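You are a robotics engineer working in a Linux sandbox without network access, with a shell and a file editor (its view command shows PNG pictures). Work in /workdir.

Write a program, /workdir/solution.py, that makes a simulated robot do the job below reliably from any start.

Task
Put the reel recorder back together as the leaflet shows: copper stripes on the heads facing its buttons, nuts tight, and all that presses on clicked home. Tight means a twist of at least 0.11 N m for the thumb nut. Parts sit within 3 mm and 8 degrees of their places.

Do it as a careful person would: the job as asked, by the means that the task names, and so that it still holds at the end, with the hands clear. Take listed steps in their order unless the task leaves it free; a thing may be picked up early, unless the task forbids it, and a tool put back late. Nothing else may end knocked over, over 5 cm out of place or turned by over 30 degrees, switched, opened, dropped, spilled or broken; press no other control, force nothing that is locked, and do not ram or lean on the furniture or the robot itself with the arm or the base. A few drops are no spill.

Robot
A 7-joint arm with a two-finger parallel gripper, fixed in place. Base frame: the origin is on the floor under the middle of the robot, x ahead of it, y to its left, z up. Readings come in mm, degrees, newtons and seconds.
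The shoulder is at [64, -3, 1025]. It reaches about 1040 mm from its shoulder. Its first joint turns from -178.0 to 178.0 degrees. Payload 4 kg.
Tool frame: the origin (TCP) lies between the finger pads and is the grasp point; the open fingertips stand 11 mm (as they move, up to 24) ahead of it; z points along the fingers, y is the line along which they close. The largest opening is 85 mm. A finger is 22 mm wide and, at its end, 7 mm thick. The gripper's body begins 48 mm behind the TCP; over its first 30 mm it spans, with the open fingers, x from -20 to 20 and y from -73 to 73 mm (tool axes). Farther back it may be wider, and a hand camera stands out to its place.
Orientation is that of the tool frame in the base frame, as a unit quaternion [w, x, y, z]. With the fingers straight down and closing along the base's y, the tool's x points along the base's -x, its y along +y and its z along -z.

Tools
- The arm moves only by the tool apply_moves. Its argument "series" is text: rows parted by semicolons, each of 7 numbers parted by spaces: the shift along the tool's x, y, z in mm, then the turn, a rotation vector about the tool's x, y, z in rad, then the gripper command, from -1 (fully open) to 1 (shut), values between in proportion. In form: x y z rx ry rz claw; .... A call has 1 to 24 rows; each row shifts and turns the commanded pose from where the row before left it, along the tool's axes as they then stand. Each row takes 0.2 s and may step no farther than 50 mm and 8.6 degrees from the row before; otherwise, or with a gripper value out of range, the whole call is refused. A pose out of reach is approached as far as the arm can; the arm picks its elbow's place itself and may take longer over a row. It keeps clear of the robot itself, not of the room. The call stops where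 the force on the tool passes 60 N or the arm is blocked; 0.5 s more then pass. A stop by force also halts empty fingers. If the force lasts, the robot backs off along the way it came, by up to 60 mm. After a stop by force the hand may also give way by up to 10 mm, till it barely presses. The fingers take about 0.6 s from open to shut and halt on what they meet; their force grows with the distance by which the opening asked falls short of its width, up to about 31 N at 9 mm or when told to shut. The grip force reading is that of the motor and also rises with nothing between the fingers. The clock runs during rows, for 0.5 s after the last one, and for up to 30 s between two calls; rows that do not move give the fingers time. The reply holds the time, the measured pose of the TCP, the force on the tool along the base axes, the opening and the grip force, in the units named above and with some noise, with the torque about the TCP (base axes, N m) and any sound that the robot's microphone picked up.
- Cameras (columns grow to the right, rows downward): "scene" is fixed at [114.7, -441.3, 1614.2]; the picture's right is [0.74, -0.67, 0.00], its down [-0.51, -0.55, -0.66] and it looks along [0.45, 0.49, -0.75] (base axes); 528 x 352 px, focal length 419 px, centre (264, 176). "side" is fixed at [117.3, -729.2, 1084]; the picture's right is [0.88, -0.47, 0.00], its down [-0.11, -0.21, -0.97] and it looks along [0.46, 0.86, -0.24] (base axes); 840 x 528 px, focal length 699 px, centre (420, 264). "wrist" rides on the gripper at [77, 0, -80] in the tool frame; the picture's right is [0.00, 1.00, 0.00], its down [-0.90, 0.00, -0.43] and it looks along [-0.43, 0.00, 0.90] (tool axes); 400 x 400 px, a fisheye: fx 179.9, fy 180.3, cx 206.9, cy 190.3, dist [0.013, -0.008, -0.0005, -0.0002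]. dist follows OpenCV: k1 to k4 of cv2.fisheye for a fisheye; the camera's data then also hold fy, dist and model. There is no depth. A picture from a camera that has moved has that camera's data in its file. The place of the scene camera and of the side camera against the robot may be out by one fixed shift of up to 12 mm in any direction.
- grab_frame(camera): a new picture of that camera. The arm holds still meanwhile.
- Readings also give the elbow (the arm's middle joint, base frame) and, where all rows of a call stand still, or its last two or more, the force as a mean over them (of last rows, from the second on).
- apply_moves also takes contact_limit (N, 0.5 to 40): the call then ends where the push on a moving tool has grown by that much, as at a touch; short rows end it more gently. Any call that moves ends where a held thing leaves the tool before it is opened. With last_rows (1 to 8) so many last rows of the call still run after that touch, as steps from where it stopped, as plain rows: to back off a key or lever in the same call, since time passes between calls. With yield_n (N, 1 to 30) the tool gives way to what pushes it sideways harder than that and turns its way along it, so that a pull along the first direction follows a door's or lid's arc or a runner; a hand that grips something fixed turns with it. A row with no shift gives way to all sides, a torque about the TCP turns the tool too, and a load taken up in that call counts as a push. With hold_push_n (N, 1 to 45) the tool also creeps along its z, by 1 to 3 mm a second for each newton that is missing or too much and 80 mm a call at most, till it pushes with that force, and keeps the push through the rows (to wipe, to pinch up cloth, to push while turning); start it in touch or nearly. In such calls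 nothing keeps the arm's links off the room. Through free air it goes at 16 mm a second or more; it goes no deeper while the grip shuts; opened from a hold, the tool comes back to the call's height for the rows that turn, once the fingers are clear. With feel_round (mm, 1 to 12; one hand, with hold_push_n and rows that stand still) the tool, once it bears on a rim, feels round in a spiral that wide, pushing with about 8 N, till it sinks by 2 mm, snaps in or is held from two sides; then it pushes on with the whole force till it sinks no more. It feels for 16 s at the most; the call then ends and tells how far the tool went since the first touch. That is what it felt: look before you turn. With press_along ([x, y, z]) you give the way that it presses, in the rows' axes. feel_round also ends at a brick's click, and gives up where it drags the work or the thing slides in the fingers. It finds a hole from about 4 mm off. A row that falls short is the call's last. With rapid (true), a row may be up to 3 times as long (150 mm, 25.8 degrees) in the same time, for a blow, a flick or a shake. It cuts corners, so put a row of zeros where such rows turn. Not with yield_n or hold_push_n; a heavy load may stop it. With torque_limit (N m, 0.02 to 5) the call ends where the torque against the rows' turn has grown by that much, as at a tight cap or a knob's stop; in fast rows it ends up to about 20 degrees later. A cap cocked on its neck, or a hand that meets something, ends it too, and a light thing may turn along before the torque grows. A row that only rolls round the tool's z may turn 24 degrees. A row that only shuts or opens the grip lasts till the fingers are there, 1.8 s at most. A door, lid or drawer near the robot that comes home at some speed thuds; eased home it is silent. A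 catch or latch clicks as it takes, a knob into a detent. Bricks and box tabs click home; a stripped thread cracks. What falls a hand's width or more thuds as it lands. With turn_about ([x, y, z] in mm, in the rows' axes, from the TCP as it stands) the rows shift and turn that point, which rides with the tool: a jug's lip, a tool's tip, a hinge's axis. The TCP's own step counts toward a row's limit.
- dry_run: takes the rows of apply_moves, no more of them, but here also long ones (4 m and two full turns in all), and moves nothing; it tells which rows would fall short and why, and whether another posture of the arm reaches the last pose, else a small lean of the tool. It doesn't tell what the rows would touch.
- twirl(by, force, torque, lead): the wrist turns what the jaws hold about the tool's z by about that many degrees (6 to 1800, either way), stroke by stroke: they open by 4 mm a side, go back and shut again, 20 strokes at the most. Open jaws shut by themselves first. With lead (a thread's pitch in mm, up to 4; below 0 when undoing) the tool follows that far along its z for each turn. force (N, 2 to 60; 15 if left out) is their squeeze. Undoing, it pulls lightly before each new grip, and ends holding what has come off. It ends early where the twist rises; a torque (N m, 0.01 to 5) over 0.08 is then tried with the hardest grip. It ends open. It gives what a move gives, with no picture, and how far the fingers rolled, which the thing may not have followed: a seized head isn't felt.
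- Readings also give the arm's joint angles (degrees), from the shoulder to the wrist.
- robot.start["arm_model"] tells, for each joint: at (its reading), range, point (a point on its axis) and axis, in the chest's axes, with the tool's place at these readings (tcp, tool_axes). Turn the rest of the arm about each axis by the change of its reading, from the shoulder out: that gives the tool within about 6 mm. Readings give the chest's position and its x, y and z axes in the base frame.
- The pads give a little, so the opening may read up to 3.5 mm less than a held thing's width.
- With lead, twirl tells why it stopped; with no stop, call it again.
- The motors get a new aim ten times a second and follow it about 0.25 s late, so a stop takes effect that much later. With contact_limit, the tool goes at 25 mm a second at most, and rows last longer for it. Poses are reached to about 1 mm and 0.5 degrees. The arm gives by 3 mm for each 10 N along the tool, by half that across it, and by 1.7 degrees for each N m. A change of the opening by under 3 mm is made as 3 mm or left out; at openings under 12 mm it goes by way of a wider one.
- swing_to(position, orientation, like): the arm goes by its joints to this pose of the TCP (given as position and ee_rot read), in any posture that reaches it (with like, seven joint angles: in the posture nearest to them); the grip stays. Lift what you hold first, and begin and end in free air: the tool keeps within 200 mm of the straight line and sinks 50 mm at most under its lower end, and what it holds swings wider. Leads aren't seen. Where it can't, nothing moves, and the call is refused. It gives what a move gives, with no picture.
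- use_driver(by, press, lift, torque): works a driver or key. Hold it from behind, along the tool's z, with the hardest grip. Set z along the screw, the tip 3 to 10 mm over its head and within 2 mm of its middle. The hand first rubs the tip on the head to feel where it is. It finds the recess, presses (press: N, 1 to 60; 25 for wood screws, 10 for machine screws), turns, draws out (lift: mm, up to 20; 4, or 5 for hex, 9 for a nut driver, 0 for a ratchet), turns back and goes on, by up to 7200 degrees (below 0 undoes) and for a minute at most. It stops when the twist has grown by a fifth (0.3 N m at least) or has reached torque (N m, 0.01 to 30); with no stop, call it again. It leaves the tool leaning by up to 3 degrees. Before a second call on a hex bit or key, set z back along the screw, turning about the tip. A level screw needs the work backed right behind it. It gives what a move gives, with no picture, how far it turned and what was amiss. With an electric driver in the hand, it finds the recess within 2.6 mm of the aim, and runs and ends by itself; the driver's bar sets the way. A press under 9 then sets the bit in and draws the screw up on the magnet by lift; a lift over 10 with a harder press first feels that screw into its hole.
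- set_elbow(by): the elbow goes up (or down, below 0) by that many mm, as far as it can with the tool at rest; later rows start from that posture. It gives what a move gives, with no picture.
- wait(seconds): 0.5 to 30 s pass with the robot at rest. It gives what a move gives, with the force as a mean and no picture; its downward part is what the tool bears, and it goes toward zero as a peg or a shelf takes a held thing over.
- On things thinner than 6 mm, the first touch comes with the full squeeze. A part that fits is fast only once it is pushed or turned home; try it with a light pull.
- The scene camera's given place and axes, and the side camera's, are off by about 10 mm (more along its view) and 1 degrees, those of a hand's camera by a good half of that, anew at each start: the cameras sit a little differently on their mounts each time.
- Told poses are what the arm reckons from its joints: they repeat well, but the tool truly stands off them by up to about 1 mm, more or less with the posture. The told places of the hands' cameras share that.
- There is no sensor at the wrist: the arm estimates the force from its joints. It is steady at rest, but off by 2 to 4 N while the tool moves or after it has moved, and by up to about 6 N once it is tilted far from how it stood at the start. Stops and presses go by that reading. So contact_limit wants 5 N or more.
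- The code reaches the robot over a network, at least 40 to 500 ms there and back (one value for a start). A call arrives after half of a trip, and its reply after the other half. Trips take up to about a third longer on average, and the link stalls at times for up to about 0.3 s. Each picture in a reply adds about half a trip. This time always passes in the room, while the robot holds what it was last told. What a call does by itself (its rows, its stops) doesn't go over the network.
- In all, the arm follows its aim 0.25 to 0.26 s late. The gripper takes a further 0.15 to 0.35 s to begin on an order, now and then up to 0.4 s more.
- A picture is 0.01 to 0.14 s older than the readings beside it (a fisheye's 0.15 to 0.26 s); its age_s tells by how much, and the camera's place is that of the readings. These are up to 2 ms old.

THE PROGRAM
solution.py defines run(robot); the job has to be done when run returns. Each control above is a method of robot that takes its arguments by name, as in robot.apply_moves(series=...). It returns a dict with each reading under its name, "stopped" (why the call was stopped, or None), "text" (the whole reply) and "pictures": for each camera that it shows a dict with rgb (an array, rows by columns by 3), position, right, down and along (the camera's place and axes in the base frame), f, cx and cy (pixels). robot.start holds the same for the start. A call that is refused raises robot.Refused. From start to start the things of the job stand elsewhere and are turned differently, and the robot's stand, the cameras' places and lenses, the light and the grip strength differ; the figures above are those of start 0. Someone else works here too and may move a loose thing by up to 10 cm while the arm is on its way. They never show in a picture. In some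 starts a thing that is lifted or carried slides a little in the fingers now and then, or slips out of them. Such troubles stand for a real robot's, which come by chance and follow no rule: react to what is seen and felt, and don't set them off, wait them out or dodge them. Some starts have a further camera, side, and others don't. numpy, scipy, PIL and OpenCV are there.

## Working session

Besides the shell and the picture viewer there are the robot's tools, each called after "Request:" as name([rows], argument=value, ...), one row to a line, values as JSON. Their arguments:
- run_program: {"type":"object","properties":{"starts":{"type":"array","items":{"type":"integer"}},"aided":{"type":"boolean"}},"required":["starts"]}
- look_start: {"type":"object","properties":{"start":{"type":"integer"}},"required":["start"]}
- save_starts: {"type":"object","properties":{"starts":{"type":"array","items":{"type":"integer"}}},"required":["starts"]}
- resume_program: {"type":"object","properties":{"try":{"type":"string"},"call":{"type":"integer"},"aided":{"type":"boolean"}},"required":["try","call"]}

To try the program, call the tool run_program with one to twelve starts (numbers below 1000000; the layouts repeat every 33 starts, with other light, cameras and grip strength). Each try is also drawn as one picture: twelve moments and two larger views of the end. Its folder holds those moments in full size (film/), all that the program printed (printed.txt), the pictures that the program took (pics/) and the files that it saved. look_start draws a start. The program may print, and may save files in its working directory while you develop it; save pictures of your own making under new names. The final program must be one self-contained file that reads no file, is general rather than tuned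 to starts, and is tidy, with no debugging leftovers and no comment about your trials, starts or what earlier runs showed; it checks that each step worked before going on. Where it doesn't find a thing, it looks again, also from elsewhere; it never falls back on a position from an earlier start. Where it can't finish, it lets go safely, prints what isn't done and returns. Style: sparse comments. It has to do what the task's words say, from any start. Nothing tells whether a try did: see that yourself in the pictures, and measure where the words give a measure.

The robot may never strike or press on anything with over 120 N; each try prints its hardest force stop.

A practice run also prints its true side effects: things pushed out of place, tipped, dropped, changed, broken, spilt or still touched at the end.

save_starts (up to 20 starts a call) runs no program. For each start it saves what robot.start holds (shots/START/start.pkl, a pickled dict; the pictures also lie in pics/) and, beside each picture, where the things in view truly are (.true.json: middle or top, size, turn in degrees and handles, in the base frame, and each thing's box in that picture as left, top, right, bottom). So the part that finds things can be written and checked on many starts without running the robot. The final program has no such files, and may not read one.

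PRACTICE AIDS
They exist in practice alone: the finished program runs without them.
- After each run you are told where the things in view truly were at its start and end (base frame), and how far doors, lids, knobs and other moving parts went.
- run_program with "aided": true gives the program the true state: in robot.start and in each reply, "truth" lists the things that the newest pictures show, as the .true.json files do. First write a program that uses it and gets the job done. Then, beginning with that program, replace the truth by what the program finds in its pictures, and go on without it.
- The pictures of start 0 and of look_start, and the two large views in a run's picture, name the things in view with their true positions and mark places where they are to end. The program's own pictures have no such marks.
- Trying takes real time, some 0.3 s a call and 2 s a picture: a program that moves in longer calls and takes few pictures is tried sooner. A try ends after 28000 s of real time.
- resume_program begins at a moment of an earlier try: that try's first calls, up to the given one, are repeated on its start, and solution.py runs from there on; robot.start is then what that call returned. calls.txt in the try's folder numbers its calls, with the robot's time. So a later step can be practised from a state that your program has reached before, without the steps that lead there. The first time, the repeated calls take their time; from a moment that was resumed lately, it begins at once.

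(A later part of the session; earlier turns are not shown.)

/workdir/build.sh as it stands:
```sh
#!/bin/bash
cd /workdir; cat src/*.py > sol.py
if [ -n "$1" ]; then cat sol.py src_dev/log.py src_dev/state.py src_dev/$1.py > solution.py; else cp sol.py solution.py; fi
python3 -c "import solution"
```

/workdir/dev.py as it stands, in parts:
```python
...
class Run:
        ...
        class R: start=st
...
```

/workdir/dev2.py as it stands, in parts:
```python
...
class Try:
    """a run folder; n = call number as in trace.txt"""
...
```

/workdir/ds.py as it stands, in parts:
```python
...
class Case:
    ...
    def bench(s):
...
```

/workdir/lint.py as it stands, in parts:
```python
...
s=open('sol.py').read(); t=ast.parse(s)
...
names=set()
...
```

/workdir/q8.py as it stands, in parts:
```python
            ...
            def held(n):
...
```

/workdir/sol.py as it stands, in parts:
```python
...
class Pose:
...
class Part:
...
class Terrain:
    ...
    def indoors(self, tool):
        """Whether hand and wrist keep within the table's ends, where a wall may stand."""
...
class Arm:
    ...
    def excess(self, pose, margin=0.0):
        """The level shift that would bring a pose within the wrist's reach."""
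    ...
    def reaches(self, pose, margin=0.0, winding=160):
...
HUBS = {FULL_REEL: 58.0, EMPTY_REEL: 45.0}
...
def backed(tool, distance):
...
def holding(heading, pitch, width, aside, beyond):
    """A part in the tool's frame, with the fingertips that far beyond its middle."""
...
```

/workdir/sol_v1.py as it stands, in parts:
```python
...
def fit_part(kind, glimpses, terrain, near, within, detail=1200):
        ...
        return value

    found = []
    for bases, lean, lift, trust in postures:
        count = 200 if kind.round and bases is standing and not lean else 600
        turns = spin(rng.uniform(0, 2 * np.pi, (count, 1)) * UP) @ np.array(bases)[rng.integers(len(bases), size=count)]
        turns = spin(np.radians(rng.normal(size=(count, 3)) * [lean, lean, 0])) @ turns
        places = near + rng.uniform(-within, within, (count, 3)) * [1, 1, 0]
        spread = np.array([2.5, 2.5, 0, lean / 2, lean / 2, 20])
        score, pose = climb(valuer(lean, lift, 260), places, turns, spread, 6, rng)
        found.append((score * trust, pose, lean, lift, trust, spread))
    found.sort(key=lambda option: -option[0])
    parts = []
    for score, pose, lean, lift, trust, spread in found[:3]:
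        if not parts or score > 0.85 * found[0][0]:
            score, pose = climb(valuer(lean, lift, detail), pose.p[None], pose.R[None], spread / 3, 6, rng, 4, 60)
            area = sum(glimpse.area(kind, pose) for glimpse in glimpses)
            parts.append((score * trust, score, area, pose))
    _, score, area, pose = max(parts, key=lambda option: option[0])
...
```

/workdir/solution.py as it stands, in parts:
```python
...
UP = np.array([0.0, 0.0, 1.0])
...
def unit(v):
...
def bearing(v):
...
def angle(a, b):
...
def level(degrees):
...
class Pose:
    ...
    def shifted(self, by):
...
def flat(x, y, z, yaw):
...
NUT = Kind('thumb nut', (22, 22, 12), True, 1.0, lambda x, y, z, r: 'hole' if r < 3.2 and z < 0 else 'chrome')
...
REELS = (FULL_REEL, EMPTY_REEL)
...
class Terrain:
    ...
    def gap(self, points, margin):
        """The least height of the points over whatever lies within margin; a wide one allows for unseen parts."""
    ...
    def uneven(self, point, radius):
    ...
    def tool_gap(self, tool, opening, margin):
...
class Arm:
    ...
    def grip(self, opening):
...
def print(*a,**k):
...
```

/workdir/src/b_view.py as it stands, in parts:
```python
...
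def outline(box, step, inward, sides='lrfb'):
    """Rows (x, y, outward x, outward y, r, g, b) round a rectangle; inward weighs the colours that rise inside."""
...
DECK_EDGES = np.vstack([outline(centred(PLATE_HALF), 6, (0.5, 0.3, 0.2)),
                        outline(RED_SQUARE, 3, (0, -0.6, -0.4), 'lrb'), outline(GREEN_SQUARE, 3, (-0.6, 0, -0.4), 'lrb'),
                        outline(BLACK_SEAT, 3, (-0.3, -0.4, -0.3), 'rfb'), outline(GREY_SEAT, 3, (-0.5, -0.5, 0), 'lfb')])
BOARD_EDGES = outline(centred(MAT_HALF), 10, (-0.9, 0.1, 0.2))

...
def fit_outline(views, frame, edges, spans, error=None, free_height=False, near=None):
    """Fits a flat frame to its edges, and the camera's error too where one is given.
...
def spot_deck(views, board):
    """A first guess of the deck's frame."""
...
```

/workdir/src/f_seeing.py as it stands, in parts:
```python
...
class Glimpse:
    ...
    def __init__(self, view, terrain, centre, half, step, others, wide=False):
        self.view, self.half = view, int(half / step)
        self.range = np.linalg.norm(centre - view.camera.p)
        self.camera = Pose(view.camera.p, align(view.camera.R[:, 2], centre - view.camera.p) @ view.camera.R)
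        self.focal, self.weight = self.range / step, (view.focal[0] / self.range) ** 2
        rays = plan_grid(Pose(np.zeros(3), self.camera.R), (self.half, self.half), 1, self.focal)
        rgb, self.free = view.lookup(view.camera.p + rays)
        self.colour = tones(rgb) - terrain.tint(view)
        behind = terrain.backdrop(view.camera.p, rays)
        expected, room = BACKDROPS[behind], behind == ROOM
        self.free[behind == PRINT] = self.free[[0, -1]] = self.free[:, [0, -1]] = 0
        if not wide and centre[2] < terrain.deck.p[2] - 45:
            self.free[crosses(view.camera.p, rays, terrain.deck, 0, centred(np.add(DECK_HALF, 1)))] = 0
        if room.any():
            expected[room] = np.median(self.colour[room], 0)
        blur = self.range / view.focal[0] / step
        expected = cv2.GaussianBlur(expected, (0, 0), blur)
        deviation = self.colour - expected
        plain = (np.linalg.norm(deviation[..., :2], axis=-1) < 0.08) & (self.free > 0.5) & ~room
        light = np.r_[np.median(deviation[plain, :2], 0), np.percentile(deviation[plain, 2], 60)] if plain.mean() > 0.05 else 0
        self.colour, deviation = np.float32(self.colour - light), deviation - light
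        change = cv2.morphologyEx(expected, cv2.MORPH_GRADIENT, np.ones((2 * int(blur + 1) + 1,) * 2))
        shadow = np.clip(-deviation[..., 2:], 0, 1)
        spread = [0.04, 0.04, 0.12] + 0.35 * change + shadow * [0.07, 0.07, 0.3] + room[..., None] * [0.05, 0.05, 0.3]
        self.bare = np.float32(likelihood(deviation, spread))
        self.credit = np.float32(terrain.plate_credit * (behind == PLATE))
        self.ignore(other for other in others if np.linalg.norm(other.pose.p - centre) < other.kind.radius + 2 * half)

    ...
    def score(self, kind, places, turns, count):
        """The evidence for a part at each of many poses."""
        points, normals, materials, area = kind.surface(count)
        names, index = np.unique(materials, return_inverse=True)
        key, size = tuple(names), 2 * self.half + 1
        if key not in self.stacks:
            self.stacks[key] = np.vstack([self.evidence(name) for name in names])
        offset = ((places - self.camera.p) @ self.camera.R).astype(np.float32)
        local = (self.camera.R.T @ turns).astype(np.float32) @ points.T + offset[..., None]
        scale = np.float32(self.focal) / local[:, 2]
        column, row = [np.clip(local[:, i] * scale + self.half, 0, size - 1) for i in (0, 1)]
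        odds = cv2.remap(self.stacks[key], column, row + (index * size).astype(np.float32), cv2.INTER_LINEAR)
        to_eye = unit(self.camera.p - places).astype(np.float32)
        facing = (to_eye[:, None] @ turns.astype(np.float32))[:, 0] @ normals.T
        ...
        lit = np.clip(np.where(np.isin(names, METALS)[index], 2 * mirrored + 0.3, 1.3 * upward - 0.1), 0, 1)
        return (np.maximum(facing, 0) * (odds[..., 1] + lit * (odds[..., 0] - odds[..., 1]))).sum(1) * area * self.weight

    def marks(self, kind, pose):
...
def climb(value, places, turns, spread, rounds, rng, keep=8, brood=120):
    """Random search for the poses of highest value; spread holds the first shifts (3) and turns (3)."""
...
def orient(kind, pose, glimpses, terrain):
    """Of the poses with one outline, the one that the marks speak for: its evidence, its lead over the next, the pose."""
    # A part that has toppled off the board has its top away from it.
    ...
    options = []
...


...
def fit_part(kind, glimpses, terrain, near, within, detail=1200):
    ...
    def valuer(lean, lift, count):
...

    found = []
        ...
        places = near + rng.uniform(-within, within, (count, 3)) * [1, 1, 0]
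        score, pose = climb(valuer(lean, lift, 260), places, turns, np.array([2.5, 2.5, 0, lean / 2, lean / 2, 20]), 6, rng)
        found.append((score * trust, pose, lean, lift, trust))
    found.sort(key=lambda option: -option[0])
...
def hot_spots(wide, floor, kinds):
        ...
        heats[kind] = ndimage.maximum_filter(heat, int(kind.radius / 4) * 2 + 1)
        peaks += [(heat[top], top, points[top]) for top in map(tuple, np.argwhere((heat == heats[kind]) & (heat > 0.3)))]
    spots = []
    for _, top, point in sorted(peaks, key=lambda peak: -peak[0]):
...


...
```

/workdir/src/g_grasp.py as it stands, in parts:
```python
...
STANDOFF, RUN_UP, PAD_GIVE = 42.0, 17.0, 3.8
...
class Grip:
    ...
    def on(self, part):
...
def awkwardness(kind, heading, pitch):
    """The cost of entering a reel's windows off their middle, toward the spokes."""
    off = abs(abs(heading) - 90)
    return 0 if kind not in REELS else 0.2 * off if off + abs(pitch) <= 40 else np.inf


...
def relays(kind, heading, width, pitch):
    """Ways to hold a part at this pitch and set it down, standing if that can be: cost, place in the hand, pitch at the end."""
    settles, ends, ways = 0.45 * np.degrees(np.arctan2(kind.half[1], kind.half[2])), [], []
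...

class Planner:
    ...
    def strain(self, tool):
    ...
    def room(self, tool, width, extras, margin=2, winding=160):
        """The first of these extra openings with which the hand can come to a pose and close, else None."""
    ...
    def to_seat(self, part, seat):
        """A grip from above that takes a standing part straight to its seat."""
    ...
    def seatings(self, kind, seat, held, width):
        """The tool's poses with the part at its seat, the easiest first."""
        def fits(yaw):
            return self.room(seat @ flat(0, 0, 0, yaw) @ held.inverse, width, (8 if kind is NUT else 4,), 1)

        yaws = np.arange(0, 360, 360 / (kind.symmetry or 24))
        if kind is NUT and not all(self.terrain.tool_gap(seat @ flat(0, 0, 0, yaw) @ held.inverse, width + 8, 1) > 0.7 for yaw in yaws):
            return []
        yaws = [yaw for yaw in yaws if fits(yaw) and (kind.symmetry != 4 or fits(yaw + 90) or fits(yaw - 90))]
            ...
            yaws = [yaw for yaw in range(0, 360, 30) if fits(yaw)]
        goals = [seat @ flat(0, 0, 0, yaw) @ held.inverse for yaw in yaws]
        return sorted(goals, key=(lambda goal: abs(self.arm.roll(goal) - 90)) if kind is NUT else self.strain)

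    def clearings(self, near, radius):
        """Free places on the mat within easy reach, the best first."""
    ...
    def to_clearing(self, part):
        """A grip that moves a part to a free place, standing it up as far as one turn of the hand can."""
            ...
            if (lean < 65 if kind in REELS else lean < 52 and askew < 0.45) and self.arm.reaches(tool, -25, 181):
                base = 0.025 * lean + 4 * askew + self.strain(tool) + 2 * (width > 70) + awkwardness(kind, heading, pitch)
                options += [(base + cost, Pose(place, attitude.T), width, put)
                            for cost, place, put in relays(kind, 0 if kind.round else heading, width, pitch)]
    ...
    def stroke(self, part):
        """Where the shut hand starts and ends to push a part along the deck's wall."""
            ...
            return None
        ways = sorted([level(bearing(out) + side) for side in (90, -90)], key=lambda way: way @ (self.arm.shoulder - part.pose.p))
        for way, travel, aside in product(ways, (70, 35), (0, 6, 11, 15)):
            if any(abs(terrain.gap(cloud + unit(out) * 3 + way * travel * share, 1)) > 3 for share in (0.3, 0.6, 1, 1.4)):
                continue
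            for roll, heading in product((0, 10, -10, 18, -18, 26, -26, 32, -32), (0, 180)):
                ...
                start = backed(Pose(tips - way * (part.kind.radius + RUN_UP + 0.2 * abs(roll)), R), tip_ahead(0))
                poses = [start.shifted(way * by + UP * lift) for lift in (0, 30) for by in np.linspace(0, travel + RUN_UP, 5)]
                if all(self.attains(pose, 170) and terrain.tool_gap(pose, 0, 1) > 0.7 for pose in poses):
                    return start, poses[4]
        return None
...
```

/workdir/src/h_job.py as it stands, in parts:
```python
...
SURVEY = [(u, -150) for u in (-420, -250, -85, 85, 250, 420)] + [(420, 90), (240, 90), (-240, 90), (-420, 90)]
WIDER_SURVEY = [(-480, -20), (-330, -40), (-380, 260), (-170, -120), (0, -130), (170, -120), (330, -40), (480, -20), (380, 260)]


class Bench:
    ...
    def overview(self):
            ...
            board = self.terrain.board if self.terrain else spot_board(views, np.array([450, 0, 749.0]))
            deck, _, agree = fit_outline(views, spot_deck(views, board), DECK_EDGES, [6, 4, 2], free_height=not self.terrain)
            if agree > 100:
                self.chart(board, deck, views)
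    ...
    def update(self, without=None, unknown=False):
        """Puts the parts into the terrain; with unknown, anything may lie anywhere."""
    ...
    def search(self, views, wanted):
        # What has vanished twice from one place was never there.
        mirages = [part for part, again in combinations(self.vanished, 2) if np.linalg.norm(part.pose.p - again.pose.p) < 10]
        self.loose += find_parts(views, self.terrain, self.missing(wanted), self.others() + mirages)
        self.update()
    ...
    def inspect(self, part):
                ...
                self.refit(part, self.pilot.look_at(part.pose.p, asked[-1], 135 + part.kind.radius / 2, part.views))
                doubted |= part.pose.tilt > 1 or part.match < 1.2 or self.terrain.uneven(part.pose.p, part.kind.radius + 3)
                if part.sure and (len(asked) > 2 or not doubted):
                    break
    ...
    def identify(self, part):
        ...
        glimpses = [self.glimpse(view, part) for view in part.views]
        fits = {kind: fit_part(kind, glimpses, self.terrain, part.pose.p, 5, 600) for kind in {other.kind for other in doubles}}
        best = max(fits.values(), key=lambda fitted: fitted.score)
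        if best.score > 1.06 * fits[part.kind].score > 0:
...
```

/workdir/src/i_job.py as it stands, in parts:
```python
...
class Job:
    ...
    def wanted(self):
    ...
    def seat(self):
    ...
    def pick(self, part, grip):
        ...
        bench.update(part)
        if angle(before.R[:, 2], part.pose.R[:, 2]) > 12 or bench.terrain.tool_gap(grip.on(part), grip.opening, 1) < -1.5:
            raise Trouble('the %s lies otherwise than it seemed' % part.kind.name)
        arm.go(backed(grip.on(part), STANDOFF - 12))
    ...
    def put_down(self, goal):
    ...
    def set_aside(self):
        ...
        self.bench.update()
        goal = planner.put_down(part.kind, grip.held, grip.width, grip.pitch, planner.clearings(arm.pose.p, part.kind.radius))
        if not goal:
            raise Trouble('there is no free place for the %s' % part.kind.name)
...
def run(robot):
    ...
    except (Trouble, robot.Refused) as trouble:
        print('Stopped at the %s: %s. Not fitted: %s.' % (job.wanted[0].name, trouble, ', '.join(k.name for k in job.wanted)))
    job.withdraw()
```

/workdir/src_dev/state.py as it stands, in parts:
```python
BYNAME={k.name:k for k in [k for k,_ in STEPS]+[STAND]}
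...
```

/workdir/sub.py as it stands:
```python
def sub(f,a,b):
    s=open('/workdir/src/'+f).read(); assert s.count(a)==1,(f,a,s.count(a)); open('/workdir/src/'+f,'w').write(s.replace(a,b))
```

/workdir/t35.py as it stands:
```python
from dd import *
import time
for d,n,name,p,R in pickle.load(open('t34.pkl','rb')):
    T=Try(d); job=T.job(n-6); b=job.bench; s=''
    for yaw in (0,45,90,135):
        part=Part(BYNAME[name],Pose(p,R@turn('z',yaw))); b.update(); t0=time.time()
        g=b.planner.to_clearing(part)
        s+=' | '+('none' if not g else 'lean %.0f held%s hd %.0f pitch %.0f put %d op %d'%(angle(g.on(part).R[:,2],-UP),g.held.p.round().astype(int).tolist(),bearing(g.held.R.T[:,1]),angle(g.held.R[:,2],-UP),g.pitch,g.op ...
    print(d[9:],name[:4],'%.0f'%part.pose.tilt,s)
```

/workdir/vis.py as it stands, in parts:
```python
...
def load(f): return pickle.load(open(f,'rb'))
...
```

```bash
cd /workdir && cat > e7.py <<'E'
from sub import sub
sub('b_view.py',"'lrb'), outline(GREEN","'lrb'),\n                        outline(GREEN")
sub('b_view.py',"'rfb'), outline(GREY","'rfb'),\n                        outline(GREY")
sub('f_seeing.py',"""        light = np.r_[np.median(deviation[plain, :2], 0), np.percentile(deviation[plain, 2], 60)] if plain.mean() > 0.05 else 0
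""","""        light = 0
        if plain.mean() > 0.05:
            light = np.r_[np.median(deviation[plain, :2], 0), np.percentile(deviation[plain, 2], 60)]
""")
sub('f_seeing.py',"""        return (np.maximum(facing, 0) * (odds[..., 1] + lit * (odds[..., 0] - odds[..., 1]))).sum(1) * area * self.weight
""","""        blended = odds[..., 1] + lit * (odds[..., 0] - odds[..., 1])
        return (np.maximum(facing, 0) * blended).sum(1) * area * self.weight
""")
sub('f_seeing.py',"the one that the marks speak for: its evidence, its lead over the next, the pose.","the one that the marks speak for: its evidence, its lead, the pose.")
sub('f_seeing.py',"""        score, pose = climb(valuer(lean, lift, 260), places, turns, np.array([2.5, 2.5, 0, lean / 2, lean / 2, 20]), 6, rng)
""","""        spread = np.array([2.5, 2.5, 0, lean / 2, lean / 2, 20])
        score, pose = climb(valuer(lean, lift, 260), places, turns, spread, 6, rng)
""")
sub('f_seeing.py',"""        peaks += [(heat[top], top, points[top]) for top in map(tuple, np.argwhere((heat == heats[kind]) & (heat > 0.3)))]
""","""        tops = map(tuple, np.argwhere((heat == heats[kind]) & (heat > 0.3)))
        peaks += [(heat[top], top, points[top]) for top in tops]
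""")
sub('g_grasp.py',"Ways to hold a part at this pitch and set it down, standing if that can be: cost, place in the hand, pitch at the end.","Ways to hold a part at this pitch and set it down, standing if it can: cost, place in the hand, final pitch.")
sub('g_grasp.py',"""        if kind is NUT and not all(self.terrain.tool_gap(seat @ flat(0, 0, 0, yaw) @ held.inverse, width + 8, 1) > 0.7 for yaw in yaws):
""","""        if kind is NUT and not all(self.terrain.tool_gap(tool(yaw), width + 8, 1) > 0.7 for yaw in yaws):
""")
sub('g_grasp.py',"""        def fits(yaw):
            return self.room(seat @ flat(0, 0, 0, yaw) @ held.inverse, width,""","""        def tool(yaw):
            return seat @ flat(0, 0, 0, yaw) @ held.inverse

        def fits(yaw):
            return self.room(tool(yaw), width,""")
sub('g_grasp.py',"""        goals = [seat @ flat(0, 0, 0, yaw) @ held.inverse for yaw in yaws]
        return sorted(goals, key""","""        return sorted(map(tool, yaws), key""")
sub('g_grasp.py',"""                base = 0.025 * lean + 4 * askew + self.strain(tool) + 2 * (width > 70) + awkwardness(kind, heading, pitch)
""","""                base = (0.025 * lean + 4 * askew + 2 * (width > 70) + self.strain(tool)
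                        + awkwardness(kind, heading, pitch))
""")
sub('g_grasp.py',"""        ways = sorted([level(bearing(out) + side) for side in (90, -90)], key=lambda way: way @ (self.arm.shoulder - part.pose.p))
""","""        ways = [level(bearing(out) + side) for side in (90, -90)]
        ways.sort(key=lambda way: way @ (self.arm.shoulder - part.pose.p))
""")
sub('g_grasp.py',"""            if any(abs(terrain.gap(cloud + unit(out) * 3 + way * travel * share, 1)) > 3 for share in (0.3, 0.6, 1, 1.4)):
""","""            track = [cloud + unit(out) * 3 + way * travel * share for share in (0.3, 0.6, 1, 1.4)]
            if any(abs(terrain.gap(points, 1)) > 3 for points in track):
""")
sub('g_grasp.py',"""                poses = [start.shifted(way * by + UP * lift) for lift in (0, 30) for by in np.linspace(0, travel + RUN_UP, 5)]
""","""                poses = [start.shifted(way * by + UP * lift)
                         for lift in (0, 30) for by in np.linspace(0, travel + RUN_UP, 5)]
""")
sub('h_job.py',"(0, -130), (170, -120), (330","(0, -130), (170, -120),\n                (330")
sub('h_job.py',"""            deck, _, agree = fit_outline(views, spot_deck(views, board), DECK_EDGES, [6, 4, 2], free_height=not self.terrain)
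""","""            guess = spot_deck(views, board)
            deck, _, agree = fit_outline(views, guess, DECK_EDGES, [6, 4, 2], free_height=not self.terrain)
""")
sub('h_job.py',"combinations(self.vanished, 2) if np","combinations(self.vanished, 2)\n                   if np")
sub('h_job.py',"""                doubted |= part.pose.tilt > 1 or part.match < 1.2 or self.terrain.uneven(part.pose.p, part.kind.radius + 3)
""","""                on_edge = self.terrain.uneven(part.pose.p, part.kind.radius + 3)
                doubted |= part.pose.tilt > 1 or part.match < 1.2 or on_edge
""")
sub('h_job.py',"part.pose.p, 5, 600) for kind in {","part.pose.p, 5, 600)\n                for kind in {")
sub('i_job.py',"""        if angle(before.R[:, 2], part.pose.R[:, 2]) > 12 or bench.terrain.tool_gap(grip.on(part), grip.opening, 1) < -1.5:
""","""        hemmed_in = bench.terrain.tool_gap(grip.on(part), grip.opening, 1) < -1.5
        if hemmed_in or angle(before.R[:, 2], part.pose.R[:, 2]) > 12:
""")
sub('i_job.py',"""        goal = planner.put_down(part.kind, grip.held, grip.width, grip.pitch, planner.clearings(arm.pose.p, part.kind.radius))
""","""        places = planner.clearings(arm.pose.p, part.kind.radius)
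        goal = planner.put_down(part.kind, grip.held, grip.width, grip.pitch, places)
""")
sub('i_job.py',"""        print('Stopped at the %s: %s. Not fitted: %s.' % (job.wanted[0].name, trouble, ', '.join(k.name for k in job.wanted)))
""","""        names = [kind.name for kind in job.wanted]
        print('Stopped at the %s: %s. Not fitted: %s.' % (names[0], trouble, ', '.join(names)))
""")
E
python3 e7.py && ./build.sh && python3 lint.py && python3 -W ignore t35.py | cut -c1-120 | head -3 && cat > t38.py <<'E'
from dev2 import *
T=Try('029_start37'); c=0
for n in sorted(T.states):
    if 'fetch' in T.states[n]:
        job=T.job(n); b=job.bench; part=[p for p in b.loose if p.kind is job.wanted[0]][0]; b.update(part)
        print(part.kind.name[:6],int(bool(b.planner.to_seat(part,job.seat()))),int(bool(b.planner.to_clearing(part))),int(bool(b.planner.stroke(part))),end='; ')
E
python3 -W ignore t38.py; md5sum solution.py; cp solution.py sol_v3.py
```

```text
once: ['__matmul__', '__post_init__']
attrs never read: set()
long: []
start12 full 51  | none | lean 37 held[-3, 0, 17] hd -180 pitch 20 put 20 op 66 | lean 22 held[0, 0, 15] hd -180 pitch 3
start12 empt 46  | lean 47 held[0, 0, 22] hd -0 pitch 10 put -10 op 59 | lean 46 held[0, 0, 19] hd -0 pitch 0 put 0 op 5
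start21 full 57  | none | lean 45 held[-3, 0, 18] hd -0 pitch 20 put 20 op 66 | lean 37 held[0, 0, 15] hd -0 pitch 20 pu
erase  1 1 0; play h 1 1 0; head c 1 1 0; guide  1 1 0; guide  1 1 0; pinch  1 1 0; thumb  1 1 0; thumb  1 1 0; thumb  1 1 0; reel t 0 1 0; reel t 0 1 0; full r 1 1 0; empty  1 1 0; reel k 1 1 0; reel k 1 1 0; red ca 0 1 1; green  0 1 0; knob 1 1 1; knob 0 1 0; 8c6498bf599d57c668adf7030e113b43  solution.py
```

```bash
cd /workdir && cat > t39.py <<'E'
from dd import *
for d,n,name,p,R in pickle.load(open('t34.pkl','rb')):
    T=Try(d); job=T.job(n-6); b=job.bench; part=Part(BYNAME[name],Pose(p,R)); b.update(); pl=b.planner; t=b.terrain
    if part.pose.tilt<30: continue
    print(d[9:],name,bool(pl.to_clearing(part)),len(pl.clearings(p,64)))
    w=HUBS[part.kind]
    for h in (90,-90):
      for beyond in (-2,2):
        tool=part.pose@holding(h,0,w,0,beyond).inverse
        print('  ',h,beyond,'reach',job.arm.reaches(tool,0,181),job.arm.reaches(backed(tool,42),0,181),job.arm.excess(backed(tool,42)).round(),'in',t.indoors(backed(tool,42)),'gap %.1f %.1f'%(t.tool_gap(tool,w,1),t.tool_gap(tool,w+8,2)))
E
python3 -W ignore t39.py
```

```text
start12 full reel False 2
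   90 -2 reach False False [-46. -56.  -0.] in True gap -1.4 -2.8
   90 2 reach False False [-45. -54.  -0.] in True gap -4.4 -6.2
   -90 -2 reach False False [-46. -56.  -0.] in True gap -1.4 -2.8
   -90 2 reach False False [-45. -54.  -0.] in True gap -4.4 -6.2
start12 empty reel True 1
   90 -2 reach True True [ 0. -0.  0.] in True gap 4.5 2.6
   90 2 reach True True [ 0. -0.  0.] in True gap 1.6 -0.1
   -90 -2 reach True True [ 0. -0.  0.] in True gap 4.5 2.6
   -90 2 reach True True [ 0. -0.  0.] in True gap 1.6 -0.1
start21 full reel False 2
   90 -2 reach False False [-36. -40.   0.] in True gap 0.5 -1.8
   90 2 reach False False [-34. -38.   0.] in True gap -1.7 -4.0
   -90 -2 reach False False [-36. -40.   0.] in True gap 0.5 -1.8
   -90 2 reach False False [-34. -38.   0.] in True gap -1.7 -4.0
start27 full reel False 5
   90 -2 reach False False [-53. -62.  -0.] in True gap -0.0 -1.7
   90 2 reach False False [-51. -60.  -0.] in True gap -2.9 -4.5
   -90 -2 reach False False [-53. -62.  -0.] in True gap -0.0 -1.7
   -90 2 reach False False [-51. -60.  -0.] in True gap -2.9 -4.5
```

```bash
cd /workdir && cat > e7.py <<'E'
from sub import sub
sub('g_grasp.py',"""    off = abs(abs(heading) - 90)
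    return 0 if kind not in REELS else 0.2 * off if off + abs(pitch) <= 40 else np.inf
""","""    if kind not in REELS:
        return 0
    off = abs(abs(heading) - 90)
    return off * (0.2 + 0.005 * abs(pitch)) if off + abs(pitch) <= 50 and abs(pitch) <= 40 else np.inf
""")
E
python3 e7.py && ./build.sh && python3 lint.py && python3 -W ignore t35.py | cut -c1-75; cp solution.py sol_v3.py; md5sum solution.py
```

```text
once: ['__post_init__', '__matmul__']
attrs never read: set()
long: []
start12 full 51  | lean 41 held[0, 0, 21] hd -150 pitch 20 put 20 op 66 | l
start12 empt 46  | lean 47 held[0, 0, 22] hd -0 pitch 10 put -10 op 59 | le
start21 full 57  | lean 50 held[0, 0, 20] hd 30 pitch 20 put 20 op 66 | lea
start21 empt 6  | lean 21 held[3, 0, 22] hd -0 pitch 20 put 20 op 59 | lean
start25 full 10  | lean 10 held[3, 0, 17] hd 165 pitch 0 put 0 op 66 | lean
start25 empt 6  | lean 6 held[0, 0, 22] hd -0 pitch 0 put 0 op 52 | lean 6 
start27 full 52  | lean 44 held[0, 0, 20] hd -150 pitch 20 put 20 op 66 | l
start27 empt 10  | lean 10 held[0, 0, 18] hd -15 pitch 0 put 0 op 59 | lean
76912c26ed13e2a518e556f08c13b8c5  solution.py
```

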